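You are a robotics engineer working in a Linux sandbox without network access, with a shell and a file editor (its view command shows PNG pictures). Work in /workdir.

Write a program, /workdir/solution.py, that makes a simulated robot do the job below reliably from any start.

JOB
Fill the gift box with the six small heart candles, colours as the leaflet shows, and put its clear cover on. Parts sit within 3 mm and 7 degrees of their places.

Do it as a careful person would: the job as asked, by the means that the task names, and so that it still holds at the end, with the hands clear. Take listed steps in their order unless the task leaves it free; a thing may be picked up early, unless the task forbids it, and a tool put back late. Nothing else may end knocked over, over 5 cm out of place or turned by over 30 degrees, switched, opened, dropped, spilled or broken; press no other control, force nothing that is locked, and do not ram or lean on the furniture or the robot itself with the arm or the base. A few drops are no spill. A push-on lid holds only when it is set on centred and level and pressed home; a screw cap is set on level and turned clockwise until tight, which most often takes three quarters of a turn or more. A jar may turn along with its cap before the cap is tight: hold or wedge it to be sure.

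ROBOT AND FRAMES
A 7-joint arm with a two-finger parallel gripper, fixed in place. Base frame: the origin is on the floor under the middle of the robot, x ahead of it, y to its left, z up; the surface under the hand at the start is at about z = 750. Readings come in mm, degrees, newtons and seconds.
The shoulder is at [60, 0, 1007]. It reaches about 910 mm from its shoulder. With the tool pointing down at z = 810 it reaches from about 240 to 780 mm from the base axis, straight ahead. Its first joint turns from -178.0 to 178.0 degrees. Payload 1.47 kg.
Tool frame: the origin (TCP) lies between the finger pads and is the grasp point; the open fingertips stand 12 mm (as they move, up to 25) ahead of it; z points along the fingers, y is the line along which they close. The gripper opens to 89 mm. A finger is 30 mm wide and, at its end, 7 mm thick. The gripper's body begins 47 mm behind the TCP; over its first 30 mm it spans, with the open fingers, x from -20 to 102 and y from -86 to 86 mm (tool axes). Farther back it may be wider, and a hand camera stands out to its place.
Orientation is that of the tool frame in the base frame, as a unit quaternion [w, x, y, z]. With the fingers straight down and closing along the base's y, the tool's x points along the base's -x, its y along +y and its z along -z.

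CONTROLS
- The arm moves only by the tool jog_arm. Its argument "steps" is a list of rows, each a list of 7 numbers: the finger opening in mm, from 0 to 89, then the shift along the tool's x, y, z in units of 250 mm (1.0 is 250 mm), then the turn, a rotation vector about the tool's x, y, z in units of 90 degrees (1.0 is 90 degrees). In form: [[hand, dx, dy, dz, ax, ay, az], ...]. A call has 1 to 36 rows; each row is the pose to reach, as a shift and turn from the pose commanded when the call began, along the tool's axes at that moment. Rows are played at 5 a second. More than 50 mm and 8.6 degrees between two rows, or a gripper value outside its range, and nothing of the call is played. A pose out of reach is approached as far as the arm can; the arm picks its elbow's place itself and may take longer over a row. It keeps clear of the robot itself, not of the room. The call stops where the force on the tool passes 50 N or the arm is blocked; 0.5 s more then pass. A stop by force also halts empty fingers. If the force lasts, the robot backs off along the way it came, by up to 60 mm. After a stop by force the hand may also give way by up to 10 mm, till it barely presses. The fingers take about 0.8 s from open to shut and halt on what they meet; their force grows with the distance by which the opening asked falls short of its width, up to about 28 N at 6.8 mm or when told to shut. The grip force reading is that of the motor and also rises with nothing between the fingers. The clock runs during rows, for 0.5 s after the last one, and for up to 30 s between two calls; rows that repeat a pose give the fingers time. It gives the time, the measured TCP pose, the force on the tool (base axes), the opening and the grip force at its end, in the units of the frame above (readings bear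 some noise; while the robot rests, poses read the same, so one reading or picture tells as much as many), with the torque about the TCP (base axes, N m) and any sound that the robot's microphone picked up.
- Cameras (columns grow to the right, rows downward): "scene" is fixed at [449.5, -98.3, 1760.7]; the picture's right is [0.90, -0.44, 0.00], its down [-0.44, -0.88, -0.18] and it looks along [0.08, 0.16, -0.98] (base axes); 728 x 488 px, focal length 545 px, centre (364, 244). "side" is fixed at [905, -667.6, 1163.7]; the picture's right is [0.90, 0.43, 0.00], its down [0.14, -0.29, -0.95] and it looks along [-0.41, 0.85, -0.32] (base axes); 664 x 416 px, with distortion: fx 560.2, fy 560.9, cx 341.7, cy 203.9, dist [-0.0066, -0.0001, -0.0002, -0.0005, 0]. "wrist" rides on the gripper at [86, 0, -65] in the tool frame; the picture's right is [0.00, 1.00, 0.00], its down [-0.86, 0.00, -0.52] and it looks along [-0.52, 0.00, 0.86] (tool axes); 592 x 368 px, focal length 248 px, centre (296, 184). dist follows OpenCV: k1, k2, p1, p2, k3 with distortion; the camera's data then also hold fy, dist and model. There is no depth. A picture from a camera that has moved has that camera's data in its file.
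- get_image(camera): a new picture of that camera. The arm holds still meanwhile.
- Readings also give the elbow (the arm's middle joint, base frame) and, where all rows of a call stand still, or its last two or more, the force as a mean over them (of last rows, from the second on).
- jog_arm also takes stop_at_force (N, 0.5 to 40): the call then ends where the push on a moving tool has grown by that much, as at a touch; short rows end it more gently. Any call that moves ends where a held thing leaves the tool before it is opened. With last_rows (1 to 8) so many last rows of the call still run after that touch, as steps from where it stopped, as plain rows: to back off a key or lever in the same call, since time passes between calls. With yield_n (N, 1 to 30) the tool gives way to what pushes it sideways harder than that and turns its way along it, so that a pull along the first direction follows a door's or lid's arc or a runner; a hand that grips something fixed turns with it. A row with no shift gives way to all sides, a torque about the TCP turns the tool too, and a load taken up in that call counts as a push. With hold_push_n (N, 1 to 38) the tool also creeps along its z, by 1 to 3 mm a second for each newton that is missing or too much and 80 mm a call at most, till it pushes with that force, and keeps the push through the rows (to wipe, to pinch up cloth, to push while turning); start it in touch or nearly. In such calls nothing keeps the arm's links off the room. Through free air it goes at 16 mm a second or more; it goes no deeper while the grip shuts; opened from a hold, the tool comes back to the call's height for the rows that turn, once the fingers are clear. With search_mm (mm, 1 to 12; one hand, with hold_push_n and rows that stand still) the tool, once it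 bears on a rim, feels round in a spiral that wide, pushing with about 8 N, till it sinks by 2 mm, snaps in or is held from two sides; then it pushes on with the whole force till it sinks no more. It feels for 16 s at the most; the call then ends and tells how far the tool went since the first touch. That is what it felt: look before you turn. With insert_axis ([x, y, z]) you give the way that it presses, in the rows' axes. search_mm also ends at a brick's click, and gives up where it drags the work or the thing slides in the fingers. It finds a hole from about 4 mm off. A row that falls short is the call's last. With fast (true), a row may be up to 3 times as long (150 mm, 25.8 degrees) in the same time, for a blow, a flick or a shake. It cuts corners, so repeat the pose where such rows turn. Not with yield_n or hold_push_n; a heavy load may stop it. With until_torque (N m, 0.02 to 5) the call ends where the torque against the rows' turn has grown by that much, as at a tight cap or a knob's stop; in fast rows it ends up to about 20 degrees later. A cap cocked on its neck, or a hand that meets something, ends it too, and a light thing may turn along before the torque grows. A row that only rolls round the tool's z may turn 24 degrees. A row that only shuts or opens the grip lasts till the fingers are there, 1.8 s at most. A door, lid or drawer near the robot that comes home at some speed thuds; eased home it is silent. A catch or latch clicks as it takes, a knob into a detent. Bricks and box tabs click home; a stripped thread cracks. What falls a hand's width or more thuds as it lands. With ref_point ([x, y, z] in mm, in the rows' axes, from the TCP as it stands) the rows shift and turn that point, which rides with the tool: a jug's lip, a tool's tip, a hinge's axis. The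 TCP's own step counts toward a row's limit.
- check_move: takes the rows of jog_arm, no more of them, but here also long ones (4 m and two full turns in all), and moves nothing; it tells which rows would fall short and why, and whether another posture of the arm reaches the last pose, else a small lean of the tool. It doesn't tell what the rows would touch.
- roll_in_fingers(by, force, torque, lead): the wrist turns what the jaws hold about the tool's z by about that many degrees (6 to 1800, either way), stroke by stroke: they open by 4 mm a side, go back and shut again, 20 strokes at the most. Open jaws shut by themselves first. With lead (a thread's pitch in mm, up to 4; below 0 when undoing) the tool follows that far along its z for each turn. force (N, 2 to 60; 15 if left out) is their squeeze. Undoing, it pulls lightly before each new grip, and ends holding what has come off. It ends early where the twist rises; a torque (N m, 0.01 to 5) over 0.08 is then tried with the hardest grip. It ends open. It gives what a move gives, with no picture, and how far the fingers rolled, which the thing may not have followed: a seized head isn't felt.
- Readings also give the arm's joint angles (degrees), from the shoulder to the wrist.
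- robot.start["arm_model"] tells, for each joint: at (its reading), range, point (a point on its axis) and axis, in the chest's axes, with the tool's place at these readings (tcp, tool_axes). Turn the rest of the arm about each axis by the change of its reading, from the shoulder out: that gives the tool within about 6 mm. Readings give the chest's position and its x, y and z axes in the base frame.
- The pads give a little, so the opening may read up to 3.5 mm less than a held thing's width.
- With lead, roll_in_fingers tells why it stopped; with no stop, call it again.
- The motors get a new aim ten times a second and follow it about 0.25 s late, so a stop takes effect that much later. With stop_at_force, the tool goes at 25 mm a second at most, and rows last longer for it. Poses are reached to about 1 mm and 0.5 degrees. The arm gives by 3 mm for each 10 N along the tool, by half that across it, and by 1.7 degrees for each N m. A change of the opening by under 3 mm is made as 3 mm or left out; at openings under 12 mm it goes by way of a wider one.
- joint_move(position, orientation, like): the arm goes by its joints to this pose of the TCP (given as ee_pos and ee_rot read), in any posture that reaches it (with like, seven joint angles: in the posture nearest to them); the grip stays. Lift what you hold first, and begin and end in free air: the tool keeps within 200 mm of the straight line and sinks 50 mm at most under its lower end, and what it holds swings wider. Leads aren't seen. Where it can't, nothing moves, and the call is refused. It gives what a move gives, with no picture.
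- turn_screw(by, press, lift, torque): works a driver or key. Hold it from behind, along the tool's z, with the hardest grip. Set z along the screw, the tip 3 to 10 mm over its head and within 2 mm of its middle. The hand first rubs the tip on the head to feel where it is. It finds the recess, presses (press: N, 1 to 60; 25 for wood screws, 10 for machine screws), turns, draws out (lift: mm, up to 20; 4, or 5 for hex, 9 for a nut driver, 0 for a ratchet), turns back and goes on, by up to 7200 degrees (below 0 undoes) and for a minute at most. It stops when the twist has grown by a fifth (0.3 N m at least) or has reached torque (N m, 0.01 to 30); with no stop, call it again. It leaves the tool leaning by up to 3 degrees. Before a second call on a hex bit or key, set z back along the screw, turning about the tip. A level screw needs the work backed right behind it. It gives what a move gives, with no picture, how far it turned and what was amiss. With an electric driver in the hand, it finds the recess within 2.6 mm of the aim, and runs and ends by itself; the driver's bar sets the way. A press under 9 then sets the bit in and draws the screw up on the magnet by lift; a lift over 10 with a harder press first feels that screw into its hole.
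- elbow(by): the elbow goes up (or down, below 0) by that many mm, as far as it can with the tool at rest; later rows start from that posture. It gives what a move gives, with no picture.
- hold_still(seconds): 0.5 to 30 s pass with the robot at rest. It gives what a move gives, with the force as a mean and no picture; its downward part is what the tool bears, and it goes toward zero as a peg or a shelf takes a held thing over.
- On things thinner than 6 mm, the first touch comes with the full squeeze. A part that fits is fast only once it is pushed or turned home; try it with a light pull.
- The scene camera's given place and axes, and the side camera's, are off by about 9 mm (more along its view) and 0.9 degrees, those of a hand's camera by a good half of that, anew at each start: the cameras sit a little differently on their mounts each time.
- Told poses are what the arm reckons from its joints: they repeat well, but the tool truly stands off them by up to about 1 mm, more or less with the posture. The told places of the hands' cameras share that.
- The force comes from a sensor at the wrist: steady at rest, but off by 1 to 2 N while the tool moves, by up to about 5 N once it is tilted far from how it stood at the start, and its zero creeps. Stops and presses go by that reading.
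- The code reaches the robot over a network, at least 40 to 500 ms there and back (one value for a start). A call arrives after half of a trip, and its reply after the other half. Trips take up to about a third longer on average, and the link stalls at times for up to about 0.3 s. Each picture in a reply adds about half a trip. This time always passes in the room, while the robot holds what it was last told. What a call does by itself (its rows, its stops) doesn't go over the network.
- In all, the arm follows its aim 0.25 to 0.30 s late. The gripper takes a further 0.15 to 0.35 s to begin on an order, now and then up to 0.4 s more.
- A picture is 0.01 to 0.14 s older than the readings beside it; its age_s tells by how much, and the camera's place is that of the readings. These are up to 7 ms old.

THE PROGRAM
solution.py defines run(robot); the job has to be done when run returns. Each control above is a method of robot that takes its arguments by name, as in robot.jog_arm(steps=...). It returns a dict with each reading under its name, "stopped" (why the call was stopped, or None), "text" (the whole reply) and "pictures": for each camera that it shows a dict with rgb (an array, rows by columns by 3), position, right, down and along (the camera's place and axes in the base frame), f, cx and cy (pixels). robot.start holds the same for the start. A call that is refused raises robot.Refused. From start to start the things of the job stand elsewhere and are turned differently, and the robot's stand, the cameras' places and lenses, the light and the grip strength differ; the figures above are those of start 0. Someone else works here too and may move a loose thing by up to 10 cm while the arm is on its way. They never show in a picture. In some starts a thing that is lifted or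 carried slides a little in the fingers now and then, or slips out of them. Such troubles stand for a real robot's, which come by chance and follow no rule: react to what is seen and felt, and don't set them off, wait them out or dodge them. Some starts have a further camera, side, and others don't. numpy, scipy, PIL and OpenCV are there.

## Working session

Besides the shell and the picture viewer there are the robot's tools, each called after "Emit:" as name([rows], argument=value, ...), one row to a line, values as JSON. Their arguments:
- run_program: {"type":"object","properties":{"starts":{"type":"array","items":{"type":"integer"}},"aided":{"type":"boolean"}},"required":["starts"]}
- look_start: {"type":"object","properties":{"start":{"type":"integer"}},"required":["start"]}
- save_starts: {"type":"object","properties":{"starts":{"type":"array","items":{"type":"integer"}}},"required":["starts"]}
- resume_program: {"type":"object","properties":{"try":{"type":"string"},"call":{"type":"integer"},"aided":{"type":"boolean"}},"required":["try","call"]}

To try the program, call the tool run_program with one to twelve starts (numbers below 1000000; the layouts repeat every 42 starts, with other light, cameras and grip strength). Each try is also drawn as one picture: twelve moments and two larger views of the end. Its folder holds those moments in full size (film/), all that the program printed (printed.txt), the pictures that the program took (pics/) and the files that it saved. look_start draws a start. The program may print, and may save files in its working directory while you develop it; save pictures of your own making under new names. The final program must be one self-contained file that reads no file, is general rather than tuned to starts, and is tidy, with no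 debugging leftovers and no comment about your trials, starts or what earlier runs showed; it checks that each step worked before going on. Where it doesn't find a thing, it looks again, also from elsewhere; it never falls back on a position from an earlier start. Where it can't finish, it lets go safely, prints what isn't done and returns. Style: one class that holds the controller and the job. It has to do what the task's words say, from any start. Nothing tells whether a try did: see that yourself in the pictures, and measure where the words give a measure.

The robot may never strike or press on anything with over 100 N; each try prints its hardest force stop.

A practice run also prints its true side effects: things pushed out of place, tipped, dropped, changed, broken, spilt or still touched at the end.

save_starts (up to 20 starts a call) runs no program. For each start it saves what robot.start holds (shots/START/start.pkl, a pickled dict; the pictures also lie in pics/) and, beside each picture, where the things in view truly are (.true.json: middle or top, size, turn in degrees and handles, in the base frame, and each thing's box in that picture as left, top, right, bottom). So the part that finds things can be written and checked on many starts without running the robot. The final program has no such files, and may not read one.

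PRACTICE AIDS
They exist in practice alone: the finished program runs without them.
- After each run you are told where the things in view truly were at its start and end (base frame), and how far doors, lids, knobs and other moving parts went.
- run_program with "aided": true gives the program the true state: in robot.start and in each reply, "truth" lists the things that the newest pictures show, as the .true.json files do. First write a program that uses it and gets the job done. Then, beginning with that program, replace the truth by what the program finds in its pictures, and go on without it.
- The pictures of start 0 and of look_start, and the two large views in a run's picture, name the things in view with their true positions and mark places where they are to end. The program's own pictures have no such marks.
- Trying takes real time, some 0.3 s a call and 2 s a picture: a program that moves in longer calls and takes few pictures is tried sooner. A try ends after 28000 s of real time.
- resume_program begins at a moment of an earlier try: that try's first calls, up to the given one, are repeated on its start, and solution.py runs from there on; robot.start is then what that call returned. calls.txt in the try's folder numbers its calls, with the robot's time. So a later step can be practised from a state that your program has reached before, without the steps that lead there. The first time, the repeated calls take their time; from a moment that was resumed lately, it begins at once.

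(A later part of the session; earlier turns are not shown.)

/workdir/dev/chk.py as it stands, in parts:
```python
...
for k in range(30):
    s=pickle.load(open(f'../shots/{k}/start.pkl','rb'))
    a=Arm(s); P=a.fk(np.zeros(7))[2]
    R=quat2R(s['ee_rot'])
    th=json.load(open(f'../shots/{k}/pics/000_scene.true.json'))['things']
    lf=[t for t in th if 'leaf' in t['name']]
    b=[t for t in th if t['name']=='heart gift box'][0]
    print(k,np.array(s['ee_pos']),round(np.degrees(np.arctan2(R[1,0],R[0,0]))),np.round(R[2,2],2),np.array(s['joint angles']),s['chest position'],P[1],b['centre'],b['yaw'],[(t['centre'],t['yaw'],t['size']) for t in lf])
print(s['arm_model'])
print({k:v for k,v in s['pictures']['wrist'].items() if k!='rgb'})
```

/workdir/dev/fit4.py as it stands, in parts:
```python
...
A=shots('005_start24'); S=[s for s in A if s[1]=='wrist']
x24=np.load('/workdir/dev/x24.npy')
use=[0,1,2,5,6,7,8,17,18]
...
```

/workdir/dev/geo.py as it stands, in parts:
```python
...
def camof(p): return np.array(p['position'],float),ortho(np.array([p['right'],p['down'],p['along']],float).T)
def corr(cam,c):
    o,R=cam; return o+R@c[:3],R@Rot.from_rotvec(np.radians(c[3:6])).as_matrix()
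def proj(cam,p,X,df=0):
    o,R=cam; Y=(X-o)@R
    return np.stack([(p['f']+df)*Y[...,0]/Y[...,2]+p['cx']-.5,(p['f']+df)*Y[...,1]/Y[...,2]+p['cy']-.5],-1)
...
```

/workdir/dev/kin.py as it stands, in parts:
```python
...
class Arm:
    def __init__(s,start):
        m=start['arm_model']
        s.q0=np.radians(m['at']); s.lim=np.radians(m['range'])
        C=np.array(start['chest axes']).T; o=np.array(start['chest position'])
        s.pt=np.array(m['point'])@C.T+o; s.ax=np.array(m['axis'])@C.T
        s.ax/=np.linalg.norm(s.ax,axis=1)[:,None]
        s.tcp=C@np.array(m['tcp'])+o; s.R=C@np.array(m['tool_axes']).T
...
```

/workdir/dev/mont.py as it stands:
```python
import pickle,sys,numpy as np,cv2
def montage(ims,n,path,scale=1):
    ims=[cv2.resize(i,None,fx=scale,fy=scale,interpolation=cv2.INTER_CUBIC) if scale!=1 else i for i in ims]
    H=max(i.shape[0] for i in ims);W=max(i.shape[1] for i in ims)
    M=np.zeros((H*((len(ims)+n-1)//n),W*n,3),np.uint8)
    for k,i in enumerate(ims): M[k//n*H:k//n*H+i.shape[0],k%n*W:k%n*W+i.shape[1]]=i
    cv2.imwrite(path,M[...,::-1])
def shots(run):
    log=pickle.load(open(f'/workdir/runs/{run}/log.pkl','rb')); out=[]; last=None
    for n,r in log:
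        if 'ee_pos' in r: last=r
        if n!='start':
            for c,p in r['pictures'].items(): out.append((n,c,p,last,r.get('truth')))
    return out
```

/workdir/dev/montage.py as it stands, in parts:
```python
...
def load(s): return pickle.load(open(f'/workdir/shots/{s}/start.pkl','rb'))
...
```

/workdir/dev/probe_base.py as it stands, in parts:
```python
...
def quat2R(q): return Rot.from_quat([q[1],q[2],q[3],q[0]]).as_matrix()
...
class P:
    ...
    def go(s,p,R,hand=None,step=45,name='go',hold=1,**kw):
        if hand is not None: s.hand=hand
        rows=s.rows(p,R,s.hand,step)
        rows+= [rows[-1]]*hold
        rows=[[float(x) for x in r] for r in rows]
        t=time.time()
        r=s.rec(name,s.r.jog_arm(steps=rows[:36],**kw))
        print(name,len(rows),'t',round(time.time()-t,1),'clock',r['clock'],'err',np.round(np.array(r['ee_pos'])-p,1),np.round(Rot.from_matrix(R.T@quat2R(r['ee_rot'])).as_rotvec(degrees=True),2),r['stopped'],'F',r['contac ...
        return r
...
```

```bash
cd /workdir/dev; cat > chk2.py <<'E'
from mont import *; from geo import *; from probe_base import quat2R
np.set_printoptions(precision=2,suppress=True,linewidth=200)
for run in ['005_start24','006_start24']:
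  for n,c,p,last,tr in shots(run):
    if c!='wrist': continue
    o,R=camof(p); Re=quat2R(last['ee_rot']); 
    print(n,np.array(last['ee_pos']),Re.T@(o-last['ee_pos']),Rot.from_matrix(Re.T@R).as_euler('xyz',degrees=True),np.round(last['joint angles']))
E
python chk2.py; grep '^E' ../runs/007_start24/printed.txt
```

```text
box [545.5 105.9 892. ] [ 86.79  -0.45 -64.58] [-31.17   0.09  90.01] [  6.  10.   7. 118.  -2.  53. 104.]
box [557.5 121.  875.7] [ 86.6   -0.01 -64.53] [-31.24   0.    90.09] [  3.  14.  11. 115.  -4.  51.  62.]
box [552.1 134.2 857.7] [ 86.86   0.37 -64.75] [-31.2   -0.04  90.1 ] [ -0.  16.  17. 117.  -6.  48.  20.]
box [557.  146.9 875. ] [ 86.11   0.91 -64.36] [-31.17  -0.02  90.09] [ -5.  16.  23. 114.  -8.  52. -25.]
box [524.7 112.5 872.9] [ 86.54   0.72 -64.26] [-31.18   0.04  90.08] [-16.   0.  28. 140.  38.  23. -68.]
box [545.3 141.2 857.9] [ 85.51   0.83 -64.72] [-31.07   0.01  90.12] [-11.  16.  28. 118. -10.  48. -66.]
box [532.3 146.1 875.4] [ 85.61   0.11 -64.59] [-31.04  -0.02  90.05] [ -16.   13.   35.  120.  -10.   50. -113.]
box [540.2 138.4 934.1] [ 85.4    0.34 -64.91] [-31.09  -0.05  90.03] [ -22.   17.   36.  104.    3.   70. -124.]
box [592.3 184.4 960.1] [ 86.38   1.05 -64.46] [-31.15  -0.13  90.02] [ -1.  20.  24.  94.  -8.  68. -23.]
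candle [414.7 268.5 849.9] [ 85.1    0.51 -64.83] [-30.98  -0.01  90.17] [ -1.   7.  38. 132.  -6.  43. -88.]
candle [416.7 268.5 849.3] [ 86.89   1.11 -64.25] [-31.3   -0.17  90.01] [  5.   6.  32. 132.  -5.  43. -19.]
candle [418.  267.2 848.8] [ 87.04   0.5  -64.75] [-31.25  -0.01  89.98] [  9.   6.  28. 131.  -4.  43.  40.]
candle [383.8 266.5 843.1] [ 87.08   0.64 -64.4 ] [-31.22   0.01  90.07] [ 10.  -6.  32. 151. -43.  20.  81.]
candle [417.  265.8 850.4] [ 86.83  -0.28 -64.5 ] [-31.18   0.07  90.04] [  8.   6.  29. 132.  -4.  43. 100.]
candle [415.4 265.7 849.5] [ 86.45  -0.71 -64.43] [-31.04   0.13  89.99] [ 13.   5.  24. 132.  -3.  43. 169.]
cover [ 681.4 -105.4  899.7] [ 86.17  -0.53 -64.61] [-31.12   0.08  89.99] [ -5.  35.  -7.  79.   5.  66. 118.]
cover [ 692.7 -109.6  901.3] [ 86.68  -0.72 -64.46] [-31.18   0.12  90.08] [-9. 38. -1. 75.  0. 68. 80.]
cover [698.7 -96.4 884.3] [ 87.02  -0.27 -64.64] [-31.24   0.03  90.09] [-14.  39.   7.  75.  -5.  66.  37.]
cover [672.8 -73.2 919.1] [ 87.23  -0.12 -63.52] [-31.33   0.06  90.05] [ -3.  19.  -1. 107. -26.  37.  58.]
cover [692.4 -92.8 902.3] [ 86.78   0.69 -64.43] [-31.19  -0.1   90.1 ] [-22.  30.  16.  91.  -9.  50.  -3.]
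cover [704.6 -78.7 901.7] [ 86.31   0.98 -64.47] [-31.09  -0.1   90.15] [-22.  41.  23.  72. -16.  70. -46.]
open89 [399.3 380.  790.2] [ 86.55   0.87 -64.4 ] [-31.17  -0.11  90.07] [ 13.  28.  36. 118. -24.  42.  20.]
open70 [400.1 379.8 789.3] [ 86.41   1.01 -64.7 ] [-31.15  -0.1   90.07] [ 14.  28.  36. 118. -24.  41.  20.]
open55 [400.3 380.1 789.8] [ 86.43   1.11 -64.76] [-31.16  -0.05  90.08] [ 14.  28.  36. 118. -24.  42.  20.]
open45 [400.  380.1 789.8] [ 86.15   0.86 -64.77] [-31.18   0.    90.09] [ 14.  27.  36. 118. -24.  41.  20.]
open30 [399.3 380.1 789.2] [ 86.4    0.68 -64.7 ] [-31.12  -0.07  90.09] [ 15.  27.  35. 118. -24.  41.  20.]
open15 [399.6 379.2 789.8] [ 86.51   0.79 -64.57] [-31.15  -0.02  90.07] [ 14.  27.  35. 119. -24.  41.  20.]
open0 [400.1 379.8 789.2] [ 86.58   0.86 -64.67] [-31.15  -0.    90.08] [ 15.  27.  35. 118. -23.  41.  19.]
pre [422.8 263.6 829. ] [ 87.18   0.52 -64.63] [-31.2   -0.07  90.07] [ 16.   9.  20. 132.  -5.  40.  61.]
grip [422.6 264.2 787.8] [ 87.35   0.49 -64.66] [-31.23   0.02  90.05] [ 18.  14.  18. 133.  -8.  33.  64.]
lift [422.4 263.4 829.7] [ 87.01   0.12 -64.26] [-31.19  -0.05  90.07] [ 16.   9.  20. 132.  -4.  40.  60.]
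over [519.5 209.8 830.6] [ 86.44   0.73 -64.3 ] [-31.2    0.01  90.08] [  3.  18.  22. 120. -10.  44. -17.]
near [518.4 209.7 809.8] [ 86.25   0.86 -64.6 ] [-31.15  -0.1   89.99] [  4.  21.  22. 120. -11.  41. -16.]
in [519.5 208.7 796.7] [ 86.33   0.65 -64.7 ] [-31.13  -0.11  90.  ] [  4.  22.  21. 120. -12.  40. -16.]
rel [519.4 208.8 796.6] [ 86.32   0.79 -64.8 ] [-31.14  -0.11  90.  ] [  4.  22.  21. 120. -12.  40. -16.]
up [518.7 210.  860.8] [ 86.31   0.89 -64.26] [-31.21  -0.09  90.02] [  3.  15.  23. 118.  -8.  49. -18.]
cpre [693.6 -93.7 869.2] [ 86.56   0.71 -64.84] [-31.16  -0.12  90.05] [-16.  39.  11.  78.  -8.  63. -51.]
cgrip [693.4 -93.  819.2] [ 86.44   0.96 -64.75] [-31.16  -0.07  90.17] [-16.  43.  11.  81.  -9.  58. -50.]
clift [693.4 -92.7 860.5] [ 86.23   0.93 -64.27] [-31.25  -0.06  90.14] [-16.  40.  11.  79.  -8.  62. -50.]
crel [693.2 -92.7 870. ] [ 85.92   1.06 -64.5 ] [-31.18  -0.01  90.02] [-16.  39.  11.  78.  -8.  64. -51.]
cpre [693.4 -93.1 870.2] [ 87.08   0.42 -64.31] [-31.21  -0.01  90.  ] [-4. 39. -6. 78.  4. 63. 33.]
cgrip [693.9 -93.6 818.4] [ 86.87  -0.08 -64.69] [-31.1    0.03  90.13] [-5. 42. -5. 81.  4. 57. 32.]
clift [692.6 -93.  885.8] [ 87.19  -0.48 -64.36] [-31.22   0.07  90.07] [-4. 38. -6. 78.  4. 65. 33.]
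cover [545.9 133.6 883.4] [ 86.02  -0.95 -65.37] [-31.1    0.01  90.01] [ 28.  12. -13. 116.   3.  52. 144.]
cnear [545.2 133.3 842.2] [ 86.37  -0.84 -64.64] [-31.17   0.03  90.12] [ 28.  16. -13. 119.   5.  45. 143.]
cin [546.1 133.1 823.1] [ 86.49  -0.78 -64.58] [-31.19   0.18  90.13] [ 27.  18. -12. 120.   6.  42. 143.]
cup [545.  133.4 900.1] [ 86.06  -0.81 -64.55] [-31.05  -0.02  90.1 ] [ 28.  11. -13. 115.   3.  55. 145.]
E [ 0.  0. 20.] [-0.4  0.1 -0.4] [-0.001, 0.966, 0.258, 0.0]
E [ 0.  0. 20.] [-0.7  0.2  0.3] [-0.001, 0.966, 0.258, 0.0]
E [ 0.  0. 20.] [-0.8  0.2 -0.5] [-0.001, 0.966, 0.258, 0.0]
E [  0.   0. -20.] [-0.8  0.3 -0.3] [-0.001, 0.966, 0.258, 0.0]
E [  0.   0. -20.] [-0.4  0.1 -0. ] [-0.001, 0.966, 0.258, 0.0]
E [  0.   0. -20.] [-0.2  0.1 -0.5] [-0.001, 0.966, 0.258, 0.001]
E [1. 0. 0.] [-0.3  0.3 -0. ] [-0.001, 0.966, 0.258, 0.0]
E [1. 0. 0.] [-0.4  0.4  0.1] [-0.001, 0.966, 0.258, 0.0]
E [1. 0. 0.] [-0.3  0.6  0.1] [-0.001, 0.966, 0.258, 0.0]
E [1. 0. 0.] [-0.4  0.5  0. ] [-0.001, 0.966, 0.258, 0.0]
E [0.  0.5 0. ] [-0.4 -0.   0. ] [-0.001, 0.966, 0.258, 0.0]
E [0.  0.5 0. ] [-0.5  0.5  0.1] [-0.001, 0.966, 0.258, 0.0]
E [0.  0.5 0. ] [-0.5 -0.   0.1] [-0.001, 0.966, 0.258, 0.0]
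E [0.  0.5 0. ] [-0.3  0.8 -0.1] [-0.001, 0.966, 0.258, 0.0]
E [0. 0. 2.] [-0.6  0.4 -0. ] [-0.001, 0.966, 0.258, 0.0]
E [0. 0. 2.] [-0.5  0.6  0.2] [-0.001, 0.966, 0.258, 0.0]
E [0. 0. 2.] [-0.5  0.6  0.1] [-0.001, 0.966, 0.258, 0.0]
E [0. 0. 2.] [-0.2  0.5  0.2] [-0.001, 0.966, 0.258, 0.0]
E [0. 0. 0.] [-0.2  0.5 -0. ] [-0.001, 0.966, 0.258, 0.0]
E [0. 0. 0.] [-0.2  0.5  0.1] [-0.001, 0.966, 0.258, 0.0]
E [0.3 0.  0. ] [-0.5  0.5  0.1] [-0.001, 0.966, 0.258, 0.0]
E [0.3 0.  0. ] [-0.8  0.5  0.1] [-0.001, 0.966, 0.258, 0.0]
E [0.3 0.  0. ] [-0.3  0.6 -0.2] [-0.001, 0.966, 0.258, 0.0]
E [0.3 0.  0. ] [-0.5  0.5 -0.3] [-0.001, 0.966, 0.258, 0.0]
E [30.  0.  0.] [-0.1  0.5 -0.3] [-0.001, 0.966, 0.258, 0.0]
E [-30.   0.   0.] [-0.4 -0.1 -0. ] [-0.001, 0.966, 0.258, 0.0]
E [30.  0.  0.] [-0.2  0.1  0.3] [-0.001, 0.966, 0.258, 0.0]
E [-30.   0.   0.] [-0.4  0.5  0.3] [-0.001, 0.966, 0.258, 0.0]
```

```bash
cd /workdir/dev; cat > job.py <<'E'
"""Fill the heart gift box as its leaflet shows and put the clear cover on.

Lengths are in mm, angles in degrees. A pose is a 4 x 4 matrix in the base frame. A thing's origin
is the middle of its underside, and hearts point toward their -y. The hand's frame is the tool's,
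turned so that z runs up the fingers; its x points toward the wrist camera.
"""
from itertools import product
from types import SimpleNamespace

import cv2
import numpy as np
from numpy.linalg import inv, norm
from scipy.interpolate import CubicSpline
from scipy.spatial.transform import Rotation

TABLE = 750.0
COLOURS = ("red", "purple", "teal")

# The parts. The heart's outline is its radius by the angle from the cleft.
BASE, INSERT, POCKET_FLOOR = (224, 154, 5), (212, 142, 19), 9
POCKETS = [(x, y) for y in (33.7, -34.3) for x in (-70, 0, 70)]
HEART = CubicSpline(
    [0, 12, 24, 33, 42, 52, 65, 80, 100, 120, 140, 160, 170, 180],
    [18.23, 20.19, 23.96, 26.64, 27.86, 27.32, 25.07, 22.28, 19.49, 18.01, 17.99, 19.45, 20.94, 22.4])
CANDLE_WIDTH, CANDLE_HEIGHT, BEVEL, WICK = 47, 22.6, 1.4, 33
COVER, COVER_SEAT, RIBBON, BOW = (219, 149, 42), 5, 12, (50, 29, 60)

# The leaflet, across and up its sheet from the middle heart of the plan's upper row.
LEAN, PLAN_RISE = 60, 90
SHEET, PLAN_FRAME = (-345, 75, -83, 214), (-60.5, 60.5, -61.5, 21.5)
PLAN_HEARTS = [(x, y) for y in (0, -37) for x in (-38, 0, 38)]

# The arm.
UPPER_ARM, FOREARM, FOREARM_BEND, WRIST_LENGTH, WRIST_OFFSET = 297.7, 351.2, 12.75, 246.8, 76.0
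FLIP = np.diag([1.0, -1.0, -1.0, 1.0])
WIDE_OPEN, HOVER = 89.0, 45.0

# The map of the table, and the expected error of a pose (x, y, z, turns about them) before a fit.
CELL, CELLS = 2.0, 640
FLAT, FREE = (20, 20, 0, 0, 0, 20), (20, 20, 20, 10, 10, 20)
IN_HAND, MOUNT = (2, 2, 2, 3, 3, 3), (6, 6, 6, 0.7, 0.7, 0.7)


def pose_of(x=0, y=0, z=0, yaw=0, pitch=0, roll=0):
    """Poses from coordinates, which may be arrays."""
    values = np.stack(np.broadcast_arrays(x, y, z, yaw, pitch, roll), -1).astype(float)
    flat = values.reshape(-1, 6)
    poses = np.tile(np.eye(4), (len(flat), 1, 1))
    poses[:, :3, :3] = Rotation.from_euler("ZYX", flat[:, 3:], degrees=True).as_matrix()
    poses[:, :3, 3] = flat[:, :3]
    return poses.reshape(values.shape[:-1] + (4, 4))


def coordinates(pose):
    return np.r_[pose[:3, 3], Rotation.from_matrix(pose[:3, :3]).as_euler("ZYX", degrees=True)]


def carried(pose, points):
    """Points of a frame in its parent frame."""
    return points @ np.swapaxes(pose[..., :3, :3], -1, -2) + pose[..., None, :3, 3]


def raised(pose, by):
    return pose_of(z=by) @ pose


def apart(a, b):
    """Distance and angle between two poses."""
    turn = Rotation.from_matrix(a[:3, :3].T @ b[:3, :3]).magnitude()
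    return norm(a[:3, 3] - b[:3, 3]), np.degrees(turn)


def unit(vectors):
    return vectors / (norm(vectors, axis=-1, keepdims=True) + 1e-12)


def dot(a, b):
    return (a * b).sum(-1, keepdims=True)


def at_height(points, z):
    points = np.asarray(points, float)
    return np.c_[points[:, :2], np.broadcast_to(z, len(points))]


def rectangle(length, width):
    return np.array([(1, 1), (-1, 1), (-1, -1), (1, -1)]) * (length / 2, width / 2)


def block(*spans, step=14):
    """Points on the surface of a block given by its spans in x, y and z."""
    axes = [np.linspace(a, b, int(np.ceil(abs(b - a) / step)) + 1) for a, b in spans]
    points = np.array(list(product(*axes)))
    return points[np.isclose(points[..., None], spans).any((1, 2))]


def stroke(a, b, outward, count):
    """Samples of a straight edge; each row holds a point, the tangent and the outward side."""
    a, b = np.array(a, float), np.array(b, float)
    points = a + (b - a) * (np.arange(count)[:, None] + 1) / (count + 1)
    return np.hstack([points, np.tile(np.r_[unit(b - a), outward], (count, 1))])


def border(corners, count):
    """Samples of the edges of a flat rectangle."""
    return np.vstack([stroke(a, b, unit((a + b) / 2 - corners.mean(0)), count)
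                      for a, b in zip(corners, np.roll(corners, -1, 0))])


def heart(count):
    """Points of a candle's outline and their outward normals."""
    angle = (np.arange(count) + 0.5) * 360 / count - 180
    points = HEART(abs(angle))[:, None] * np.c_[np.sin(np.radians(angle)), np.cos(np.radians(angle))]
    along = unit(np.roll(points, -1, 0) - np.roll(points, 1, 0))
    return at_height(points, 0), at_height(np.c_[-along[:, 1], along[:, 0]], 0)


def on_sheet(points):
    """Points of the leaflet's sheet in the leaflet's frame."""
    x, s = np.asarray(points, float).T
    return np.c_[x, s * np.cos(np.radians(LEAN)), (s + PLAN_RISE) * np.sin(np.radians(LEAN))]


def fingertip(opening):
    """How far the fingertips stand ahead of the TCP."""
    return np.interp(opening, [0, 15, 30, 45, 55, 70, 89], [24.3, 25, 25, 23.4, 22.1, 18.7, 12.3])


class GiftBoxJob:
    """The controller, its picture of the table, and the job."""

    def __init__(self, robot):
        self.robot = robot
        self.state = robot.start
        self.opening = WIDE_OPEN
        chest = np.array(self.state["chest axes"]).T
        self.shoulder = self.state["chest position"] + chest @ self.state["arm_model"]["point"][1]
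        self.lens = inv(self.hand) @ self.told_pose(self.state["pictures"]["wrist"])
        self.mount = np.eye(4)
        self.calibrated = False

        scene = self.told_pose(self.state["pictures"]["scene"])
        self.middle = self.on_level(scene[:3, 3], scene[:3, 2], TABLE)
        span = (np.arange(CELLS) - CELLS / 2) * CELL
        self.cells = np.stack(np.meshgrid(span, span, [0]), -1)[:, :, 0] + self.middle
        self.table = np.zeros((CELLS, CELLS), np.uint8)

        self.box, self.cover, self.leaflet = map(self.thing, ("box", "cover", "leaflet"))
        self.candles = []
        self.plan = None
        self.filled = [False] * len(POCKETS)
        self.covered = False
        self.held = None

    @staticmethod
    def thing(kind, pose=None, sure=False):
        """Something on the table; it is sure once the wrist camera has measured it."""
        return SimpleNamespace(kind=kind, pose=pose, sure=sure, in_hand=None)

    # ---- Pictures ----

    @staticmethod
    def told_pose(picture):
        pose = np.eye(4)
        axes = np.array([picture["right"], picture["down"], picture["along"]]).T
        pose[:3, :3], pose[:3, 3] = Rotation.from_matrix(axes).as_matrix(), picture["position"]
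        return pose

    @staticmethod
    def on_level(origin, ray, z):
        return origin + ray * (z - origin[2]) / ray[2]

    def camera(self, view):
        return view.told @ self.mount if view.wrist else view.told

    def look(self, camera="wrist"):
        return self.view_of(self.robot.get_image(camera=camera)["pictures"][camera], camera == "wrist")

    def view_of(self, picture, wrist):
        """A picture with its colour classes (-1 to 1) and the shades in which outlines are found."""
        image = cv2.GaussianBlur(np.asarray(picture["rgb"], np.float32), (0, 0), 0.6) + 8
        green = image[..., 1]
        warm, blue, light = np.log(image[..., 0] / green), np.log(image[..., 2] / green), image.max(2)

        def both(*margins):
            return np.clip(np.min(margins, 0) / 0.05, -1, 1).astype(np.float32)

        lit = (light - 36) / 100
        classes = dict(
            red=both(warm - 0.58, blue + 0.12, lit), teal=both(-0.3 - warm, 0.12 - blue, lit),
            purple=both(blue - 0.22, warm - 0.02, 0.5 - warm, lit), warm=both(warm - 0.17, lit),
            pale=both(0.17 - warm, warm + 0.14, 0.06 - blue, lit - 0.15),
            table=both(warm - 0.17, 0.55 - warm, blue + 0.1, 0.2 - blue, lit))
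        classes["wax"] = np.max([classes[colour] for colour in COLOURS], 0)
        shades = dict(red=warm / 0.8, teal=-warm, purple=blue / 0.4, leaflet=-warm / 0.4,
                      box=green / 50, cover=-green / 50)
        view = SimpleNamespace(
            wrist=wrist, told=self.told_pose(picture), f=picture["f"], classes=classes, shades=shades,
            centre=np.array([picture["cx"], picture["cy"]]) - 0.5, open=np.ones(green.shape, np.float32))
        if wrist:
            view.hand = view.told @ inv(self.lens)
            for part in self.finger_parts(self.state["grip_width"]):
                self.blank(view, view.open, carried(view.hand, part), 4)
        return view

    def project(self, view, points):
        camera = self.camera(view)
        local = (points - camera[:3, 3]) @ camera[:3, :3]
        pixels = view.f * local[..., :2] / np.maximum(local[..., 2:], 1) + view.centre
        return np.clip(pixels, -1e4, 1e4)

    def blank(self, view, mask, points, margin):
        """Clears the part of a mask that a convex body covers."""
        hull = cv2.convexHull(np.round(self.project(view, points)).astype(np.int32))
        cv2.fillConvexPoly(mask, hull, 0)
        cv2.polylines(mask, [hull], True, 0, 2 * margin)

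    @staticmethod
    def sample(image, pixels):
        """Values at pixels; 0 outside the picture."""
        grid = pixels.astype(np.float32).reshape(-1, pixels.shape[-2], 2)
        return cv2.remap(image, grid, None, cv2.INTER_LINEAR).reshape(pixels.shape[:-1])

    # ---- Finding things in a picture ----

    @staticmethod
    def outline(kind, eye):
        """Samples of the edges by which a thing is measured, as seen from eye (in its frame)."""
        if kind == "box":
            return border(at_height(rectangle(*INSERT[:2]), INSERT[2]), 30)
        if kind == "leaflet":
            sheet, frame = (on_sheet([(a, c), (b, c), (b, d), (a, d)]) for a, b, c, d in (SHEET, PLAN_FRAME))
            return np.vstack([border(sheet, 30)[:30], border(frame, 12) * np.repeat([1, 1, -1], 3)])
        if kind == "cover":
            end, side, top = COVER[0] / 2, RIBBON / 2, COVER[2]
            edges = []
            for a, b in product((-1, 1), repeat=2):
                edges += [stroke((a * 32, b * side, top), (a * end, b * side, top), (0, b, 0), 14),
                          stroke((a * end, 0, top), (a * end, b * side, top), (a, 0, 0), 3),
                          stroke((a * end, b * side, 0), (a * end, b * side, top - 14), (0, b, 0), 6),
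                          stroke((a * end, 0, 0), (a * end, b * side, 0), (0, 0, -1), 3)]
            return np.vstack(edges)
        points, normals = heart(72)
        points -= BEVEL * normals
        tangents, up = np.cross(normals, (0, 0, 1)), np.array([0.0, 0.0, 1.0])
        facing = dot(normals, eye - points)[:, 0] > 0
        edges = []
        for z, sign in ((BEVEL, -1), (CANDLE_HEIGHT - BEVEL, 1)):
            rim = facing != (sign * (eye[2] - z) > 0)
            edges.append(np.hstack([at_height(points, z), tangents, normals + sign * up])[rim])
        for k in np.flatnonzero((facing != np.roll(facing, 1)) & (norm(points - (0, 18, 0), axis=1) > 10)):
            edges.append(stroke(points[k], points[k] + CANDLE_HEIGHT * up, normals[k], 3))
        edges = np.vstack(edges)
        across = unit(np.cross(edges[:, 3:6], edges[:, :3] - eye))
        edges[:, 6:] = across * np.sign(dot(across, edges[:, 6:]))
        edges[:, :3] += BEVEL * edges[:, 6:]
        return edges

    def probes(self, kind, eye):
        """Groups of points of a thing with the colour class that they show (or lack) and a weight."""
        if kind == "box":
            def rings(*grown):
                return np.vstack([border(at_height(rectangle(INSERT[0] + by, INSERT[1] + by), INSERT[2]),
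                                         5)[:, :3] for by in grown])
            return [(rings(-8, -22), "pale", 0.5), (rings(20, 40), "warm", 0.5)]
        if kind == "cover":
            along = [-104, -90, -75, -60, -45, 45, 60, 75, 90, 104]
            ribbon = at_height([(x, 0) for x in along], COVER[2])
            beside = at_height([*product(along, (-15, 15)), (-124, 0), (124, 0)], COVER[2])
            bow = at_height(list(product((-14, 14), (-8, 8))), COVER[2] + 8)
            return [(ribbon, "red", 0.45), (beside, "red", -0.35), (bow, "red", 0.2)]
        if kind == "leaflet":
            left, right, foot, _ = SHEET
            across = np.linspace(left + 15, right - 10, 12)
            paper = on_sheet([*product(across, (foot + 8, 45)), *product((-19, 19), (-50, -30, 10))])
            before = on_sheet([(x, -PLAN_RISE) for x in across]) - (0, 10, 0)
            frame = on_sheet([*product((-40, 0, 40), (-60, 20)), *product((-59, 59), (-40, 0))])
            return [(on_sheet(PLAN_HEARTS), "wax", 0.35), (paper, "pale", 0.35), (before, "pale", -0.2),
                    (frame, "warm", 0.1)]
        edges = self.outline(kind, eye)[::2]
        return [(edges[:, :3] - 3 * edges[:, 6:], kind, 0.5), (edges[:, :3] + 3 * edges[:, 6:], kind, -0.5)]

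    def search(self, view, kind, near, span, step, yaws):
        """The best score and pose among upright poses on a grid round near."""
        shifts = np.arange(-span, span + 1, step)
        places = near + at_height(list(product(shifts, shifts)), 0)
        height, colour = dict(box=(INSERT[2], "pale"), cover=(COVER[2] + 6, "red"),
                              leaflet=(on_sheet([(0, 0)])[0, 2], "wax")).get(kind, (12, kind))
        classes = {name: image * view.open for name, image in view.classes.items()}
        pixels = self.project(view, places + (0, 0, height))[:, None]
        shown = np.concatenate([self.sample(classes[colour], part) for part in np.array_split(pixels, 8)])
        places = places[shown[:, 0] > (0 if span > 50 else -0.5)]
        best = (-1.0, None)
        for yaw in yaws if len(places) else ():
            turn = pose_of(yaw=yaw)[:3, :3]
            probes = self.probes(kind, (self.camera(view)[:3, 3] - near) @ turn)
            score = sum(weight * self.sample(classes[name], self.project(view, places[:, None] + points @ turn.T))
                        .mean(1) for points, name, weight in probes)
            if score.max() > best[0]:
                best = (score.max(), pose_of(*places[score.argmax()], yaw))
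        return best

    def match(self, view, kind, pose, reach):
        """The outline's points that have an edge within reach, with its pixels and normals, the share of
        the outline that is in sight, and the share of that which lies on an edge."""
        eye = inv(self.camera(view)) @ pose
        edges = self.outline(kind, inv(eye)[:3, 3])
        local = carried(eye, edges[:, :3])
        across = np.cross(edges[:, 3:6] @ eye[:3, :3].T, local)
        normals = unit((across * np.sign(dot(across, edges[:, 6:] @ eye[:3, :3].T)))[:, :2])
        pixels = self.project(view, carried(pose, edges[:, :3]))
        limit = np.clip(reach * view.f / np.maximum(local[:, 2:], 1), 2, 24)
        offsets = np.arange(-np.ceil(limit.max()) - 1, np.ceil(limit.max()) + 1.1, 0.5)
        lines = pixels[:, None] + normals[:, None] * offsets[:, None]
        shade, clear = self.sample(view.shades[kind], lines), self.sample(view.open, lines) > 0.99
        slope = np.where(clear[:, :-2] & clear[:, 2:], shade[:, :-2] - shade[:, 2:], np.nan)
        before, here, after, offsets = slope[:, :-2], slope[:, 1:-1], slope[:, 2:], offsets[2:-2]
        peaks = np.where((here >= before) & (here > after) & (abs(offsets) <= limit), here, 0)
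        index = np.arange(len(edges)), (peaks * (1 - 0.5 * (offsets / limit) ** 2)).argmax(1)
        found = peaks[index] > 0.07
        with np.errstate(all="ignore"):
            shift = offsets[index[1]] + ((before - after) / (before - 2 * here + after))[index] / 4
        sighted = clear[:, 2:-2][:, abs(offsets) <= 1.5].all(1)
        support = (found & sighted & (abs(shift) < 1.2)).sum() / max(sighted.sum(), 1)
        return SimpleNamespace(points=edges[found, :3], pixels=(pixels + normals * shift[:, None])[found],
                               normals=normals[found], sight=sighted.mean(), support=support)

    def fit(self, kind, pose, views, spread, reach=5, mount=(0,) * 6, seeds=None):
        """Fits a pose, and on request the wrist camera's mount, to the outline in some views."""
        scale, moved = np.r_[spread, mount] * np.tile(np.repeat([1, np.pi / 180], 3), 2), np.zeros(12)
        for turn, share in enumerate((1, 1, 1, 0.7, 0.5, 0.3, 0.2, 0.2, 0.2)):
            hessian, gradient = np.eye(12), moved.copy()
            for k, view in enumerate(views):
                seen = self.match(view, kind, seeds[k] if seeds and turn < 3 else pose, reach * share)
                if not len(seen.points):
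                    continue
                eye = inv(self.camera(view)) @ pose
                local = carried(eye, seen.points)
                rays = local[:, :2] / local[:, 2:]
                errors = dot(view.f * rays + view.centre - seen.pixels, seen.normals)[:, 0]
                by_place = np.c_[seen.normals, -dot(rays, seen.normals)] * view.f / local[:, 2:]
                by_thing = by_place @ eye[:3, :3]
                slopes = np.c_[by_thing, np.cross(seen.points, by_thing), -by_place, np.cross(by_place, local)]
                slopes *= scale
                weights = 1 / (1 + (errors / max(0.6, 2 * np.median(abs(errors)))) ** 2)
                hessian += slopes.T @ (slopes * weights[:, None])
                gradient += slopes.T @ (errors * weights)
            step = -np.linalg.solve(hessian, gradient)
            moved += step
            changes = [pose_of(*part[:3], *np.degrees(part[:2:-1])) for part in np.split(step * scale, 2)]
            pose, self.mount = pose @ changes[0], self.mount @ changes[1]
        return pose

    def fits(self, view, kind, pose):
        seen = self.match(view, kind, pose, 1)
        return seen.sight > 0.35 and seen.support > (0.7 if kind in COLOURS else 0.55)

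    def find(self, view, kind, near, span):
        """The pose of an upright thing within span of near, or None."""
        step, turn = (3, 12) if kind in COLOURS else (5, 4) if kind == "cover" else (7, 6)
        pose = self.search(view, kind, near, span, step, range(0, 180 if kind in ("box", "cover") else 360, turn))[1]
        if pose is None:
            return None
        yaws = coordinates(pose)[3] + turn * np.linspace(-1, 1, 7)
        score, pose = self.search(view, kind, pose[:3, 3], 1.5 * step, step / 2, yaws)
        if score < 0.45:
            return None
        exact = view.wrist and self.calibrated
        fitted = self.fit(kind, pose, [view], FLAT if exact or kind != "box" else FREE)
        return fitted if self.fits(view, kind, fitted) else None if exact else pose
E
cat > t_scene.py <<'E'
import sys,pickle,json,time,numpy as np,cv2
from types import SimpleNamespace
from job import *
np.set_printoptions(precision=1,suppress=True,linewidth=200)
for k in range(30):
    s=pickle.load(open(f'../shots/{k}/start.pkl','rb'))
    J=GiftBoxJob(SimpleNamespace(start=s))
    th=json.load(open(f'../shots/{k}/pics/000_scene.true.json'))['things']
    v=J.view_of(s['pictures']['scene'],False)
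    out=[]
    for kind,name in(('box','heart gift box'),('cover','clear gift box cover'),('leaflet','leaflet')):
        t0=time.time(); p=J.find(v,kind,J.middle,550); dt=time.time()-t0
        t=[t for t in th if name in t['name']]
        if p is None: out.append(f'{kind} NONE'); continue
        c=coordinates(p); m=J.match(v,kind,p,1)
        pr=J.probes(kind,None); sc=sum(w*J.sample(v.classes[n],J.project(v,carried(p,P))).mean() for P,n,w in pr)
        if t and kind!='leaflet': c[:2]-=t[0]['centre'][:2]; c[3]=(c[3]-t[0]['yaw']+90)%180-90
        out.append(f'{kind} {c[[0,1,3]]} sc{sc:.2f} su{m.support:.2f} {dt:.1f}s')
    print(k,np.round(J.middle[:2]),' | '.join(out))
E
python t_scene.py
```

```text
Traceback (most recent call last):
  File "/workdir/dev/t_scene.py", line 7, in <module>
    J=GiftBoxJob(SimpleNamespace(start=s))
  File "/workdir/dev/job.py", line 138, in __init__
    self.lens = inv(self.hand) @ self.told_pose(self.state["pictures"]["wrist"])
                    ^^^^^^^^^
AttributeError: 'GiftBoxJob' object has no attribute 'hand'
```

```bash
cd /workdir/dev; cat > tails.py <<'E'
from mont import *; from geo import *
S=[s for s in shots('005_start24') if s[1]=='wrist' and s[0] in('cover',)]
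x24=np.load('/workdir/dev/x24.npy')
cams=[corr(camof(s[2]),x24[6:12]) for s in S]
import subprocess
x=np.array([693.0,-92.6,47,792]); ims=[]
for i in range(6):
    g=np.mgrid[35:-35:-.2,-40:40:.2]; X=np.stack([g[1],g[0],0*g[0]+3],-1)@Rz(x[2]).T+[x[0],x[1],x[3]]
    u=proj(cams[i],S[i][2],X).astype(np.float32); im=cv2.remap(S[i][2]['rgb'],u[...,0],u[...,1],cv2.INTER_CUBIC)
    for a in range(-30,31,10):
        for b in range(-30,31,10): cv2.circle(im,(int((a+40)*5),int((35-b)*5)),1,(0,255,0),-1)
    e=Rz(x[2]).T@(cams[i][0]-[x[0],x[1],x[3]]); cv2.putText(im,str(np.round(e)),(5,15),0,.5,(255,255,0))
    ims.append(im)
montage(ims,3,'v/a.png')
E
python tails.py
```

```text
(no output)
```

View /workdir/dev/v/a.png

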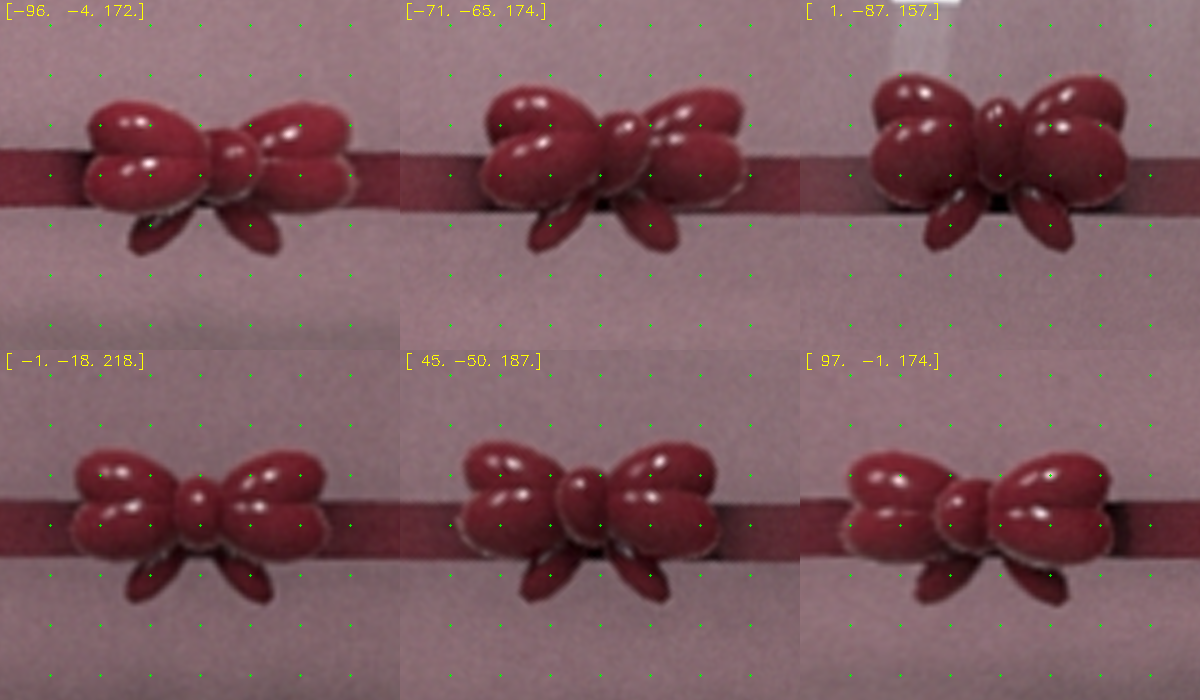

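```bash
cd /workdir/dev; cat >> job.py <<'E'

    def way_round(self, view, kind, pose):
        """Above 0 where the pockets or the bow's loops lie as pose has them, below 0 where reversed."""
        scores = []
        for turned in (pose, pose @ pose_of(yaw=180)):
            if kind == "cover":
                loops = at_height(list(product((-21, -19, 19, 21), (11, 12))), COVER[2] + 9)
                pixels = self.project(view, carried(turned, loops))
                scores.append(self.sample(view.classes["red"] * view.open, pixels).mean() / 2)
            else:
                points, normals = heart(36)
                rims = np.vstack([points + 2 * normals + (x, y, INSERT[2]) for x, y in POCKETS])
                slope = cv2.blur(np.hypot(*np.gradient(view.shades["box"])), (3, 3)) * view.open
                scores.append(np.log(self.sample(slope, self.project(view, carried(turned, rims))).mean() + 1e-3))
        return scores[0] - scores[1]

    # ---- Keeping track of the table ----

    def observe(self, camera="wrist"):
        view = self.look(camera)
        self.take_in(view)
        return view

    def take_in(self, view):
        """Measures what a calibrated wrist picture shows; other pictures only tell where to look."""
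        exact = view.wrist and self.calibrated
        for thing in (self.box, self.leaflet, self.cover):
            if thing is self.held or (thing is self.cover and self.covered):
                continue
            if exact and thing.pose is not None:
                self.track(view, thing)
            elif not thing.sure:
                pose = self.find(view, thing.kind, self.middle, 550)
                thing.pose = thing.pose if pose is None else pose
        if self.held is None:
            self.track_candles(view, exact)
        if exact:
            self.map_table(view)
            self.read_plan(view)

    def track(self, view, thing):
        kind = thing.kind
        distance = norm(self.camera(view)[:3, 3] - thing.pose[:3, 3])
        if self.match(view, kind, thing.pose, 1).sight < 0.45 or distance > 420:
            return
        pose = self.fit(kind, thing.pose, [view], FLAT, 3)
        known = thing.sure and self.fits(view, kind, pose)
        if not known:
            pose = self.find(view, kind, np.r_[thing.pose[:2, 3], TABLE], 130)
        thing.sure = pose is not None
        if pose is None:
            return
        if not known and kind != "leaflet":
            if apart(pose, thing.pose)[1] > 90:
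                pose = pose @ pose_of(yaw=180)
            score = self.way_round(view, kind, pose)
            if kind == "cover":
                thing.sure = abs(score) > 0.4
            if score < -0.25 and (kind == "cover" or not any(self.filled)):
                pose = pose @ pose_of(yaw=180)
        thing.pose = pose

    def track_candles(self, view, exact):
        camera, loose = self.camera(view), view.open.copy()
        if self.leaflet.pose is not None:
            sheet = on_sheet(list(product(SHEET[:2], SHEET[2:])))
            self.blank(view, loose, carried(self.leaflet.pose, sheet), 2)
        if self.cover.pose is not None:
            bow = block((-30, 30), (-18, 18), (COVER[2], BOW[2]))
            self.blank(view, loose, carried(self.cover.pose, bow), 4 if exact else 8)
        for k in np.flatnonzero(self.filled):
            body = np.vstack([at_height(heart(24)[0], z) for z in (0, CANDLE_HEIGHT)])
            self.blank(view, loose, carried(self.pocket(k), body), 3 if exact else 10)

        for candle in list(self.candles):
            pixels = self.project(view, carried(candle.pose, at_height(heart(12)[0] * 0.6, 12)))
            if exact and self.sample(view.open, pixels).min() > 0.99:
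                if self.sample(view.classes[candle.kind], pixels).mean() < 0:
                    self.forget(candle)

        rows, columns = np.indices(loose.shape)
        rays = np.dstack([(columns - view.centre[0]) / view.f, (rows - view.centre[1]) / view.f,
                          np.ones(loose.shape)]) @ camera[:3, :3].T
        depth = (camera[2, 3] - TABLE - 12) / np.maximum(-rays[..., 2], 1e-3)
        loose *= depth * norm(rays, axis=2) < (450 if exact else 1800)
        for colour in COLOURS:
            mask = cv2.morphologyEx(np.uint8(view.classes[colour] * loose > 0), cv2.MORPH_CLOSE, np.ones((5, 5)))
            radius = cv2.distanceTransform(np.pad(mask, 1), cv2.DIST_L2, 3)[1:-1, 1:-1] * depth / view.f
            while radius.max() > 12:
                at = np.unravel_index(radius.argmax(), radius.shape)
                place = camera[:3, 3] + rays[at] * depth[at] - (0, 0, 12)
                self.blank(view, radius, place + block((-28, 28), (-28, 28), (0, 24), step=60), 1)
                self.note_candle(view, colour, place, exact)

    def note_candle(self, view, colour, place, exact):
        """Enters a patch of wax in the list of loose candles."""
        ring = place + heart(24)[0] * 2.2
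        ground = np.maximum(view.classes["table"], view.classes["pale"]) * view.open
        if self.sample(ground, self.project(view, ring)).mean() < 0.2 or self.behind(place) > 70:
            return
        pose = self.find(view, colour, place, 12)
        same = [candle for candle in self.candles
                if candle.kind == colour and norm(candle.pose[:2, 3] - place[:2]) < (30 if exact else 45)]
        if exact and pose is not None:
            for candle in same:
                self.forget(candle)
            self.candles.append(self.thing(colour, pose, True))
        elif not same:
            self.candles.append(self.thing(colour, pose_of(*place) if pose is None else pose))
        elif exact and self.match(view, colour, same[0].pose, 1).sight > 0.95:
            same[0].sure = False

    def forget(self, candle):
        self.candles = [other for other in self.candles if other is not candle]

    def behind(self, points):
        """How far points lie behind the leaflet's plan."""
        if self.leaflet.pose is None:
            return np.zeros(np.shape(points)[:-1])
        return (points - self.leaflet.pose[:3, 3]) @ self.leaflet.pose[:3, 1]

    def read_plan(self, view):
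        """Reads the colour for each pocket from the leaflet's view from above."""
        if self.plan or not self.leaflet.sure:
            return
        spots = np.array([on_sheet(rectangle(7, 7) + middle) for middle in PLAN_HEARTS])
        pixels = self.project(view, carried(self.leaflet.pose, spots))
        scores = np.array([self.sample(view.classes[colour] * view.open, pixels).mean(1) for colour in COLOURS])
        if scores.max(0).min() > 0.4:
            self.plan = [COLOURS[k] for k in scores.argmax(0)]
            print("The leaflet shows", self.plan[:3], "behind", self.plan[3:])

    def pocket(self, k):
        return self.box.pose @ pose_of(*POCKETS[k], POCKET_FLOOR)

    def cell_of(self, points):
        return np.clip(np.round((points[..., :2] - self.middle[:2]) / CELL + CELLS / 2), 0, CELLS - 1).astype(np.int32)

    def footprint(self, pose, outline):
        corners = self.cell_of(carried(pose, at_height(outline, 0)))
        return cv2.fillPoly(np.zeros((CELLS, CELLS), np.uint8), [corners], 1)

    def map_table(self, view):
        """Marks where the table's top is seen, or lies under a known thing."""
        shown = self.sample(view.classes["table"] * view.open, self.project(view, self.cells)) > 0
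        self.table |= shown & (norm(self.cells - self.camera(view)[:3, 3], axis=2) < 650)
        for thing in (self.box, self.cover, *self.candles):
            if thing.sure and thing is not self.held:
                size = dict(box=BASE, cover=COVER).get(thing.kind, (CANDLE_WIDTH,) * 2)
                self.table |= self.footprint(thing.pose, rectangle(size[0] + 24, size[1] + 24))

    def terrain(self, without=None):
        """Heights of all that the hand must keep off: a close map and one with room to spare."""
        heights = np.zeros((CELLS, CELLS), np.float32)
        disc = cv2.getStructuringElement(cv2.MORPH_ELLIPSE, (15, 15))
        table = cv2.morphologyEx(self.table, cv2.MORPH_OPEN, disc)
        behind = self.behind(self.cells)
        if table.any():
            top = cv2.fillConvexPoly(np.zeros_like(table), cv2.convexHull(cv2.findNonZero(table)), 1)
            clutter = top & (1 - table) & (behind > -120)
        else:
            clutter = table
        if self.leaflet.pose is not None:
            sheet = self.footprint(self.leaflet.pose, list(product(SHEET[:2], (-45, 200)))[:2]
                                   + [(SHEET[1], 200), (SHEET[1], -45)])
            ramp = (behind - on_sheet([(0, -PLAN_RISE)])[0, 1] + 2) * np.tan(np.radians(LEAN))
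            heights = np.float32(np.maximum(sheet * ramp, (behind > 125) * 700))
            clutter &= 1 - cv2.dilate(sheet, disc, iterations=2)
        heights = np.maximum(heights, cv2.morphologyEx(clutter, cv2.MORPH_OPEN, disc) * np.float32(150))

        solids = [(self.box.pose, rectangle(*size[:2]), size[2]) for size in (BASE, INSERT)]
        if self.cover.pose is not None and self.cover is not without:
            solids += [(self.cover.pose, rectangle(*size[:2]), size[2]) for size in (COVER, BOW)]
        candles = [candle.pose for candle in self.candles if candle is not without]
        for pose in candles + [self.pocket(k) for k in np.flatnonzero(self.filled)]:
            solids += [(pose, heart(24)[0], CANDLE_HEIGHT), (pose, rectangle(14, 14), WICK)]
        for pose, outline, height in solids:
            heights = np.maximum(heights, self.footprint(pose, outline) * np.float32(pose[2, 3] - TABLE + height))
        close, roomy = cv2.dilate(heights, np.ones((3, 3))), cv2.dilate(heights, disc)
        return SimpleNamespace(close=close, roomy=roomy, table=cv2.erode(table, disc))

    def under(self, chart, poses, points):
        """The chart's values under points that ride on poses, and the points' heights."""
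        places = carried(poses, points)
        cells = self.cell_of(places)
        return chart[cells[..., 1], cells[..., 0]], places[..., 2] - TABLE

    def headroom(self, chart, poses, points):
        ground, heights = self.under(chart, poses, points)
        return (heights - ground).min(-1)

    # ---- What the arm and hand can do ----

    @property
    def hand(self):
        pose = np.eye(4)
        pose[:3, :3] = Rotation.from_quat(np.roll(self.state["ee_rot"], -1)).as_matrix()
        pose[:3, 3] = self.state["ee_pos"]
        return pose @ FLIP

    @staticmethod
    def finger_parts(opening):
        tip, inner = -fingertip(opening), opening / 2
        parts = [block((-15, 15), (inner, inner + 7), (tip, tip + 9), step=10),
                 block((-15, 15), (inner, inner + 13), (tip + 9, tip + 45), step=13),
                 block((-18, 18), (inner, inner + 42), (tip + 45, 85))]
        return [part * (1, side, 1) for part in parts for side in (1, -1)]

    @staticmethod
    def body_points():
        return np.vstack([block((-38, 38), (-52, 52), (47, 150), step=26),
                          block((38, 105), (-18, 18), (47, 95), step=18),
                          block((-66, -38), (-18, 18), (85, 125), step=20),
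                          block((-55, 55), (-55, 55), (150, 300), step=55)])

    def hand_points(self, opening):
        return np.vstack([*self.finger_parts(opening), self.body_points()])

    @staticmethod
    def load_points(kind):
        if kind == "cover":
            return block((-COVER[0] / 2, COVER[0] / 2), (-COVER[1] / 2, COVER[1] / 2), (0, 0), step=20)
        return np.vstack([heart(16)[0], np.zeros(3)])

    def posture(self, hands):
        """The stretch of the arm, the bend of the wrist and its roll, with the elbow up."""
        down = -hands[..., :3, 2]
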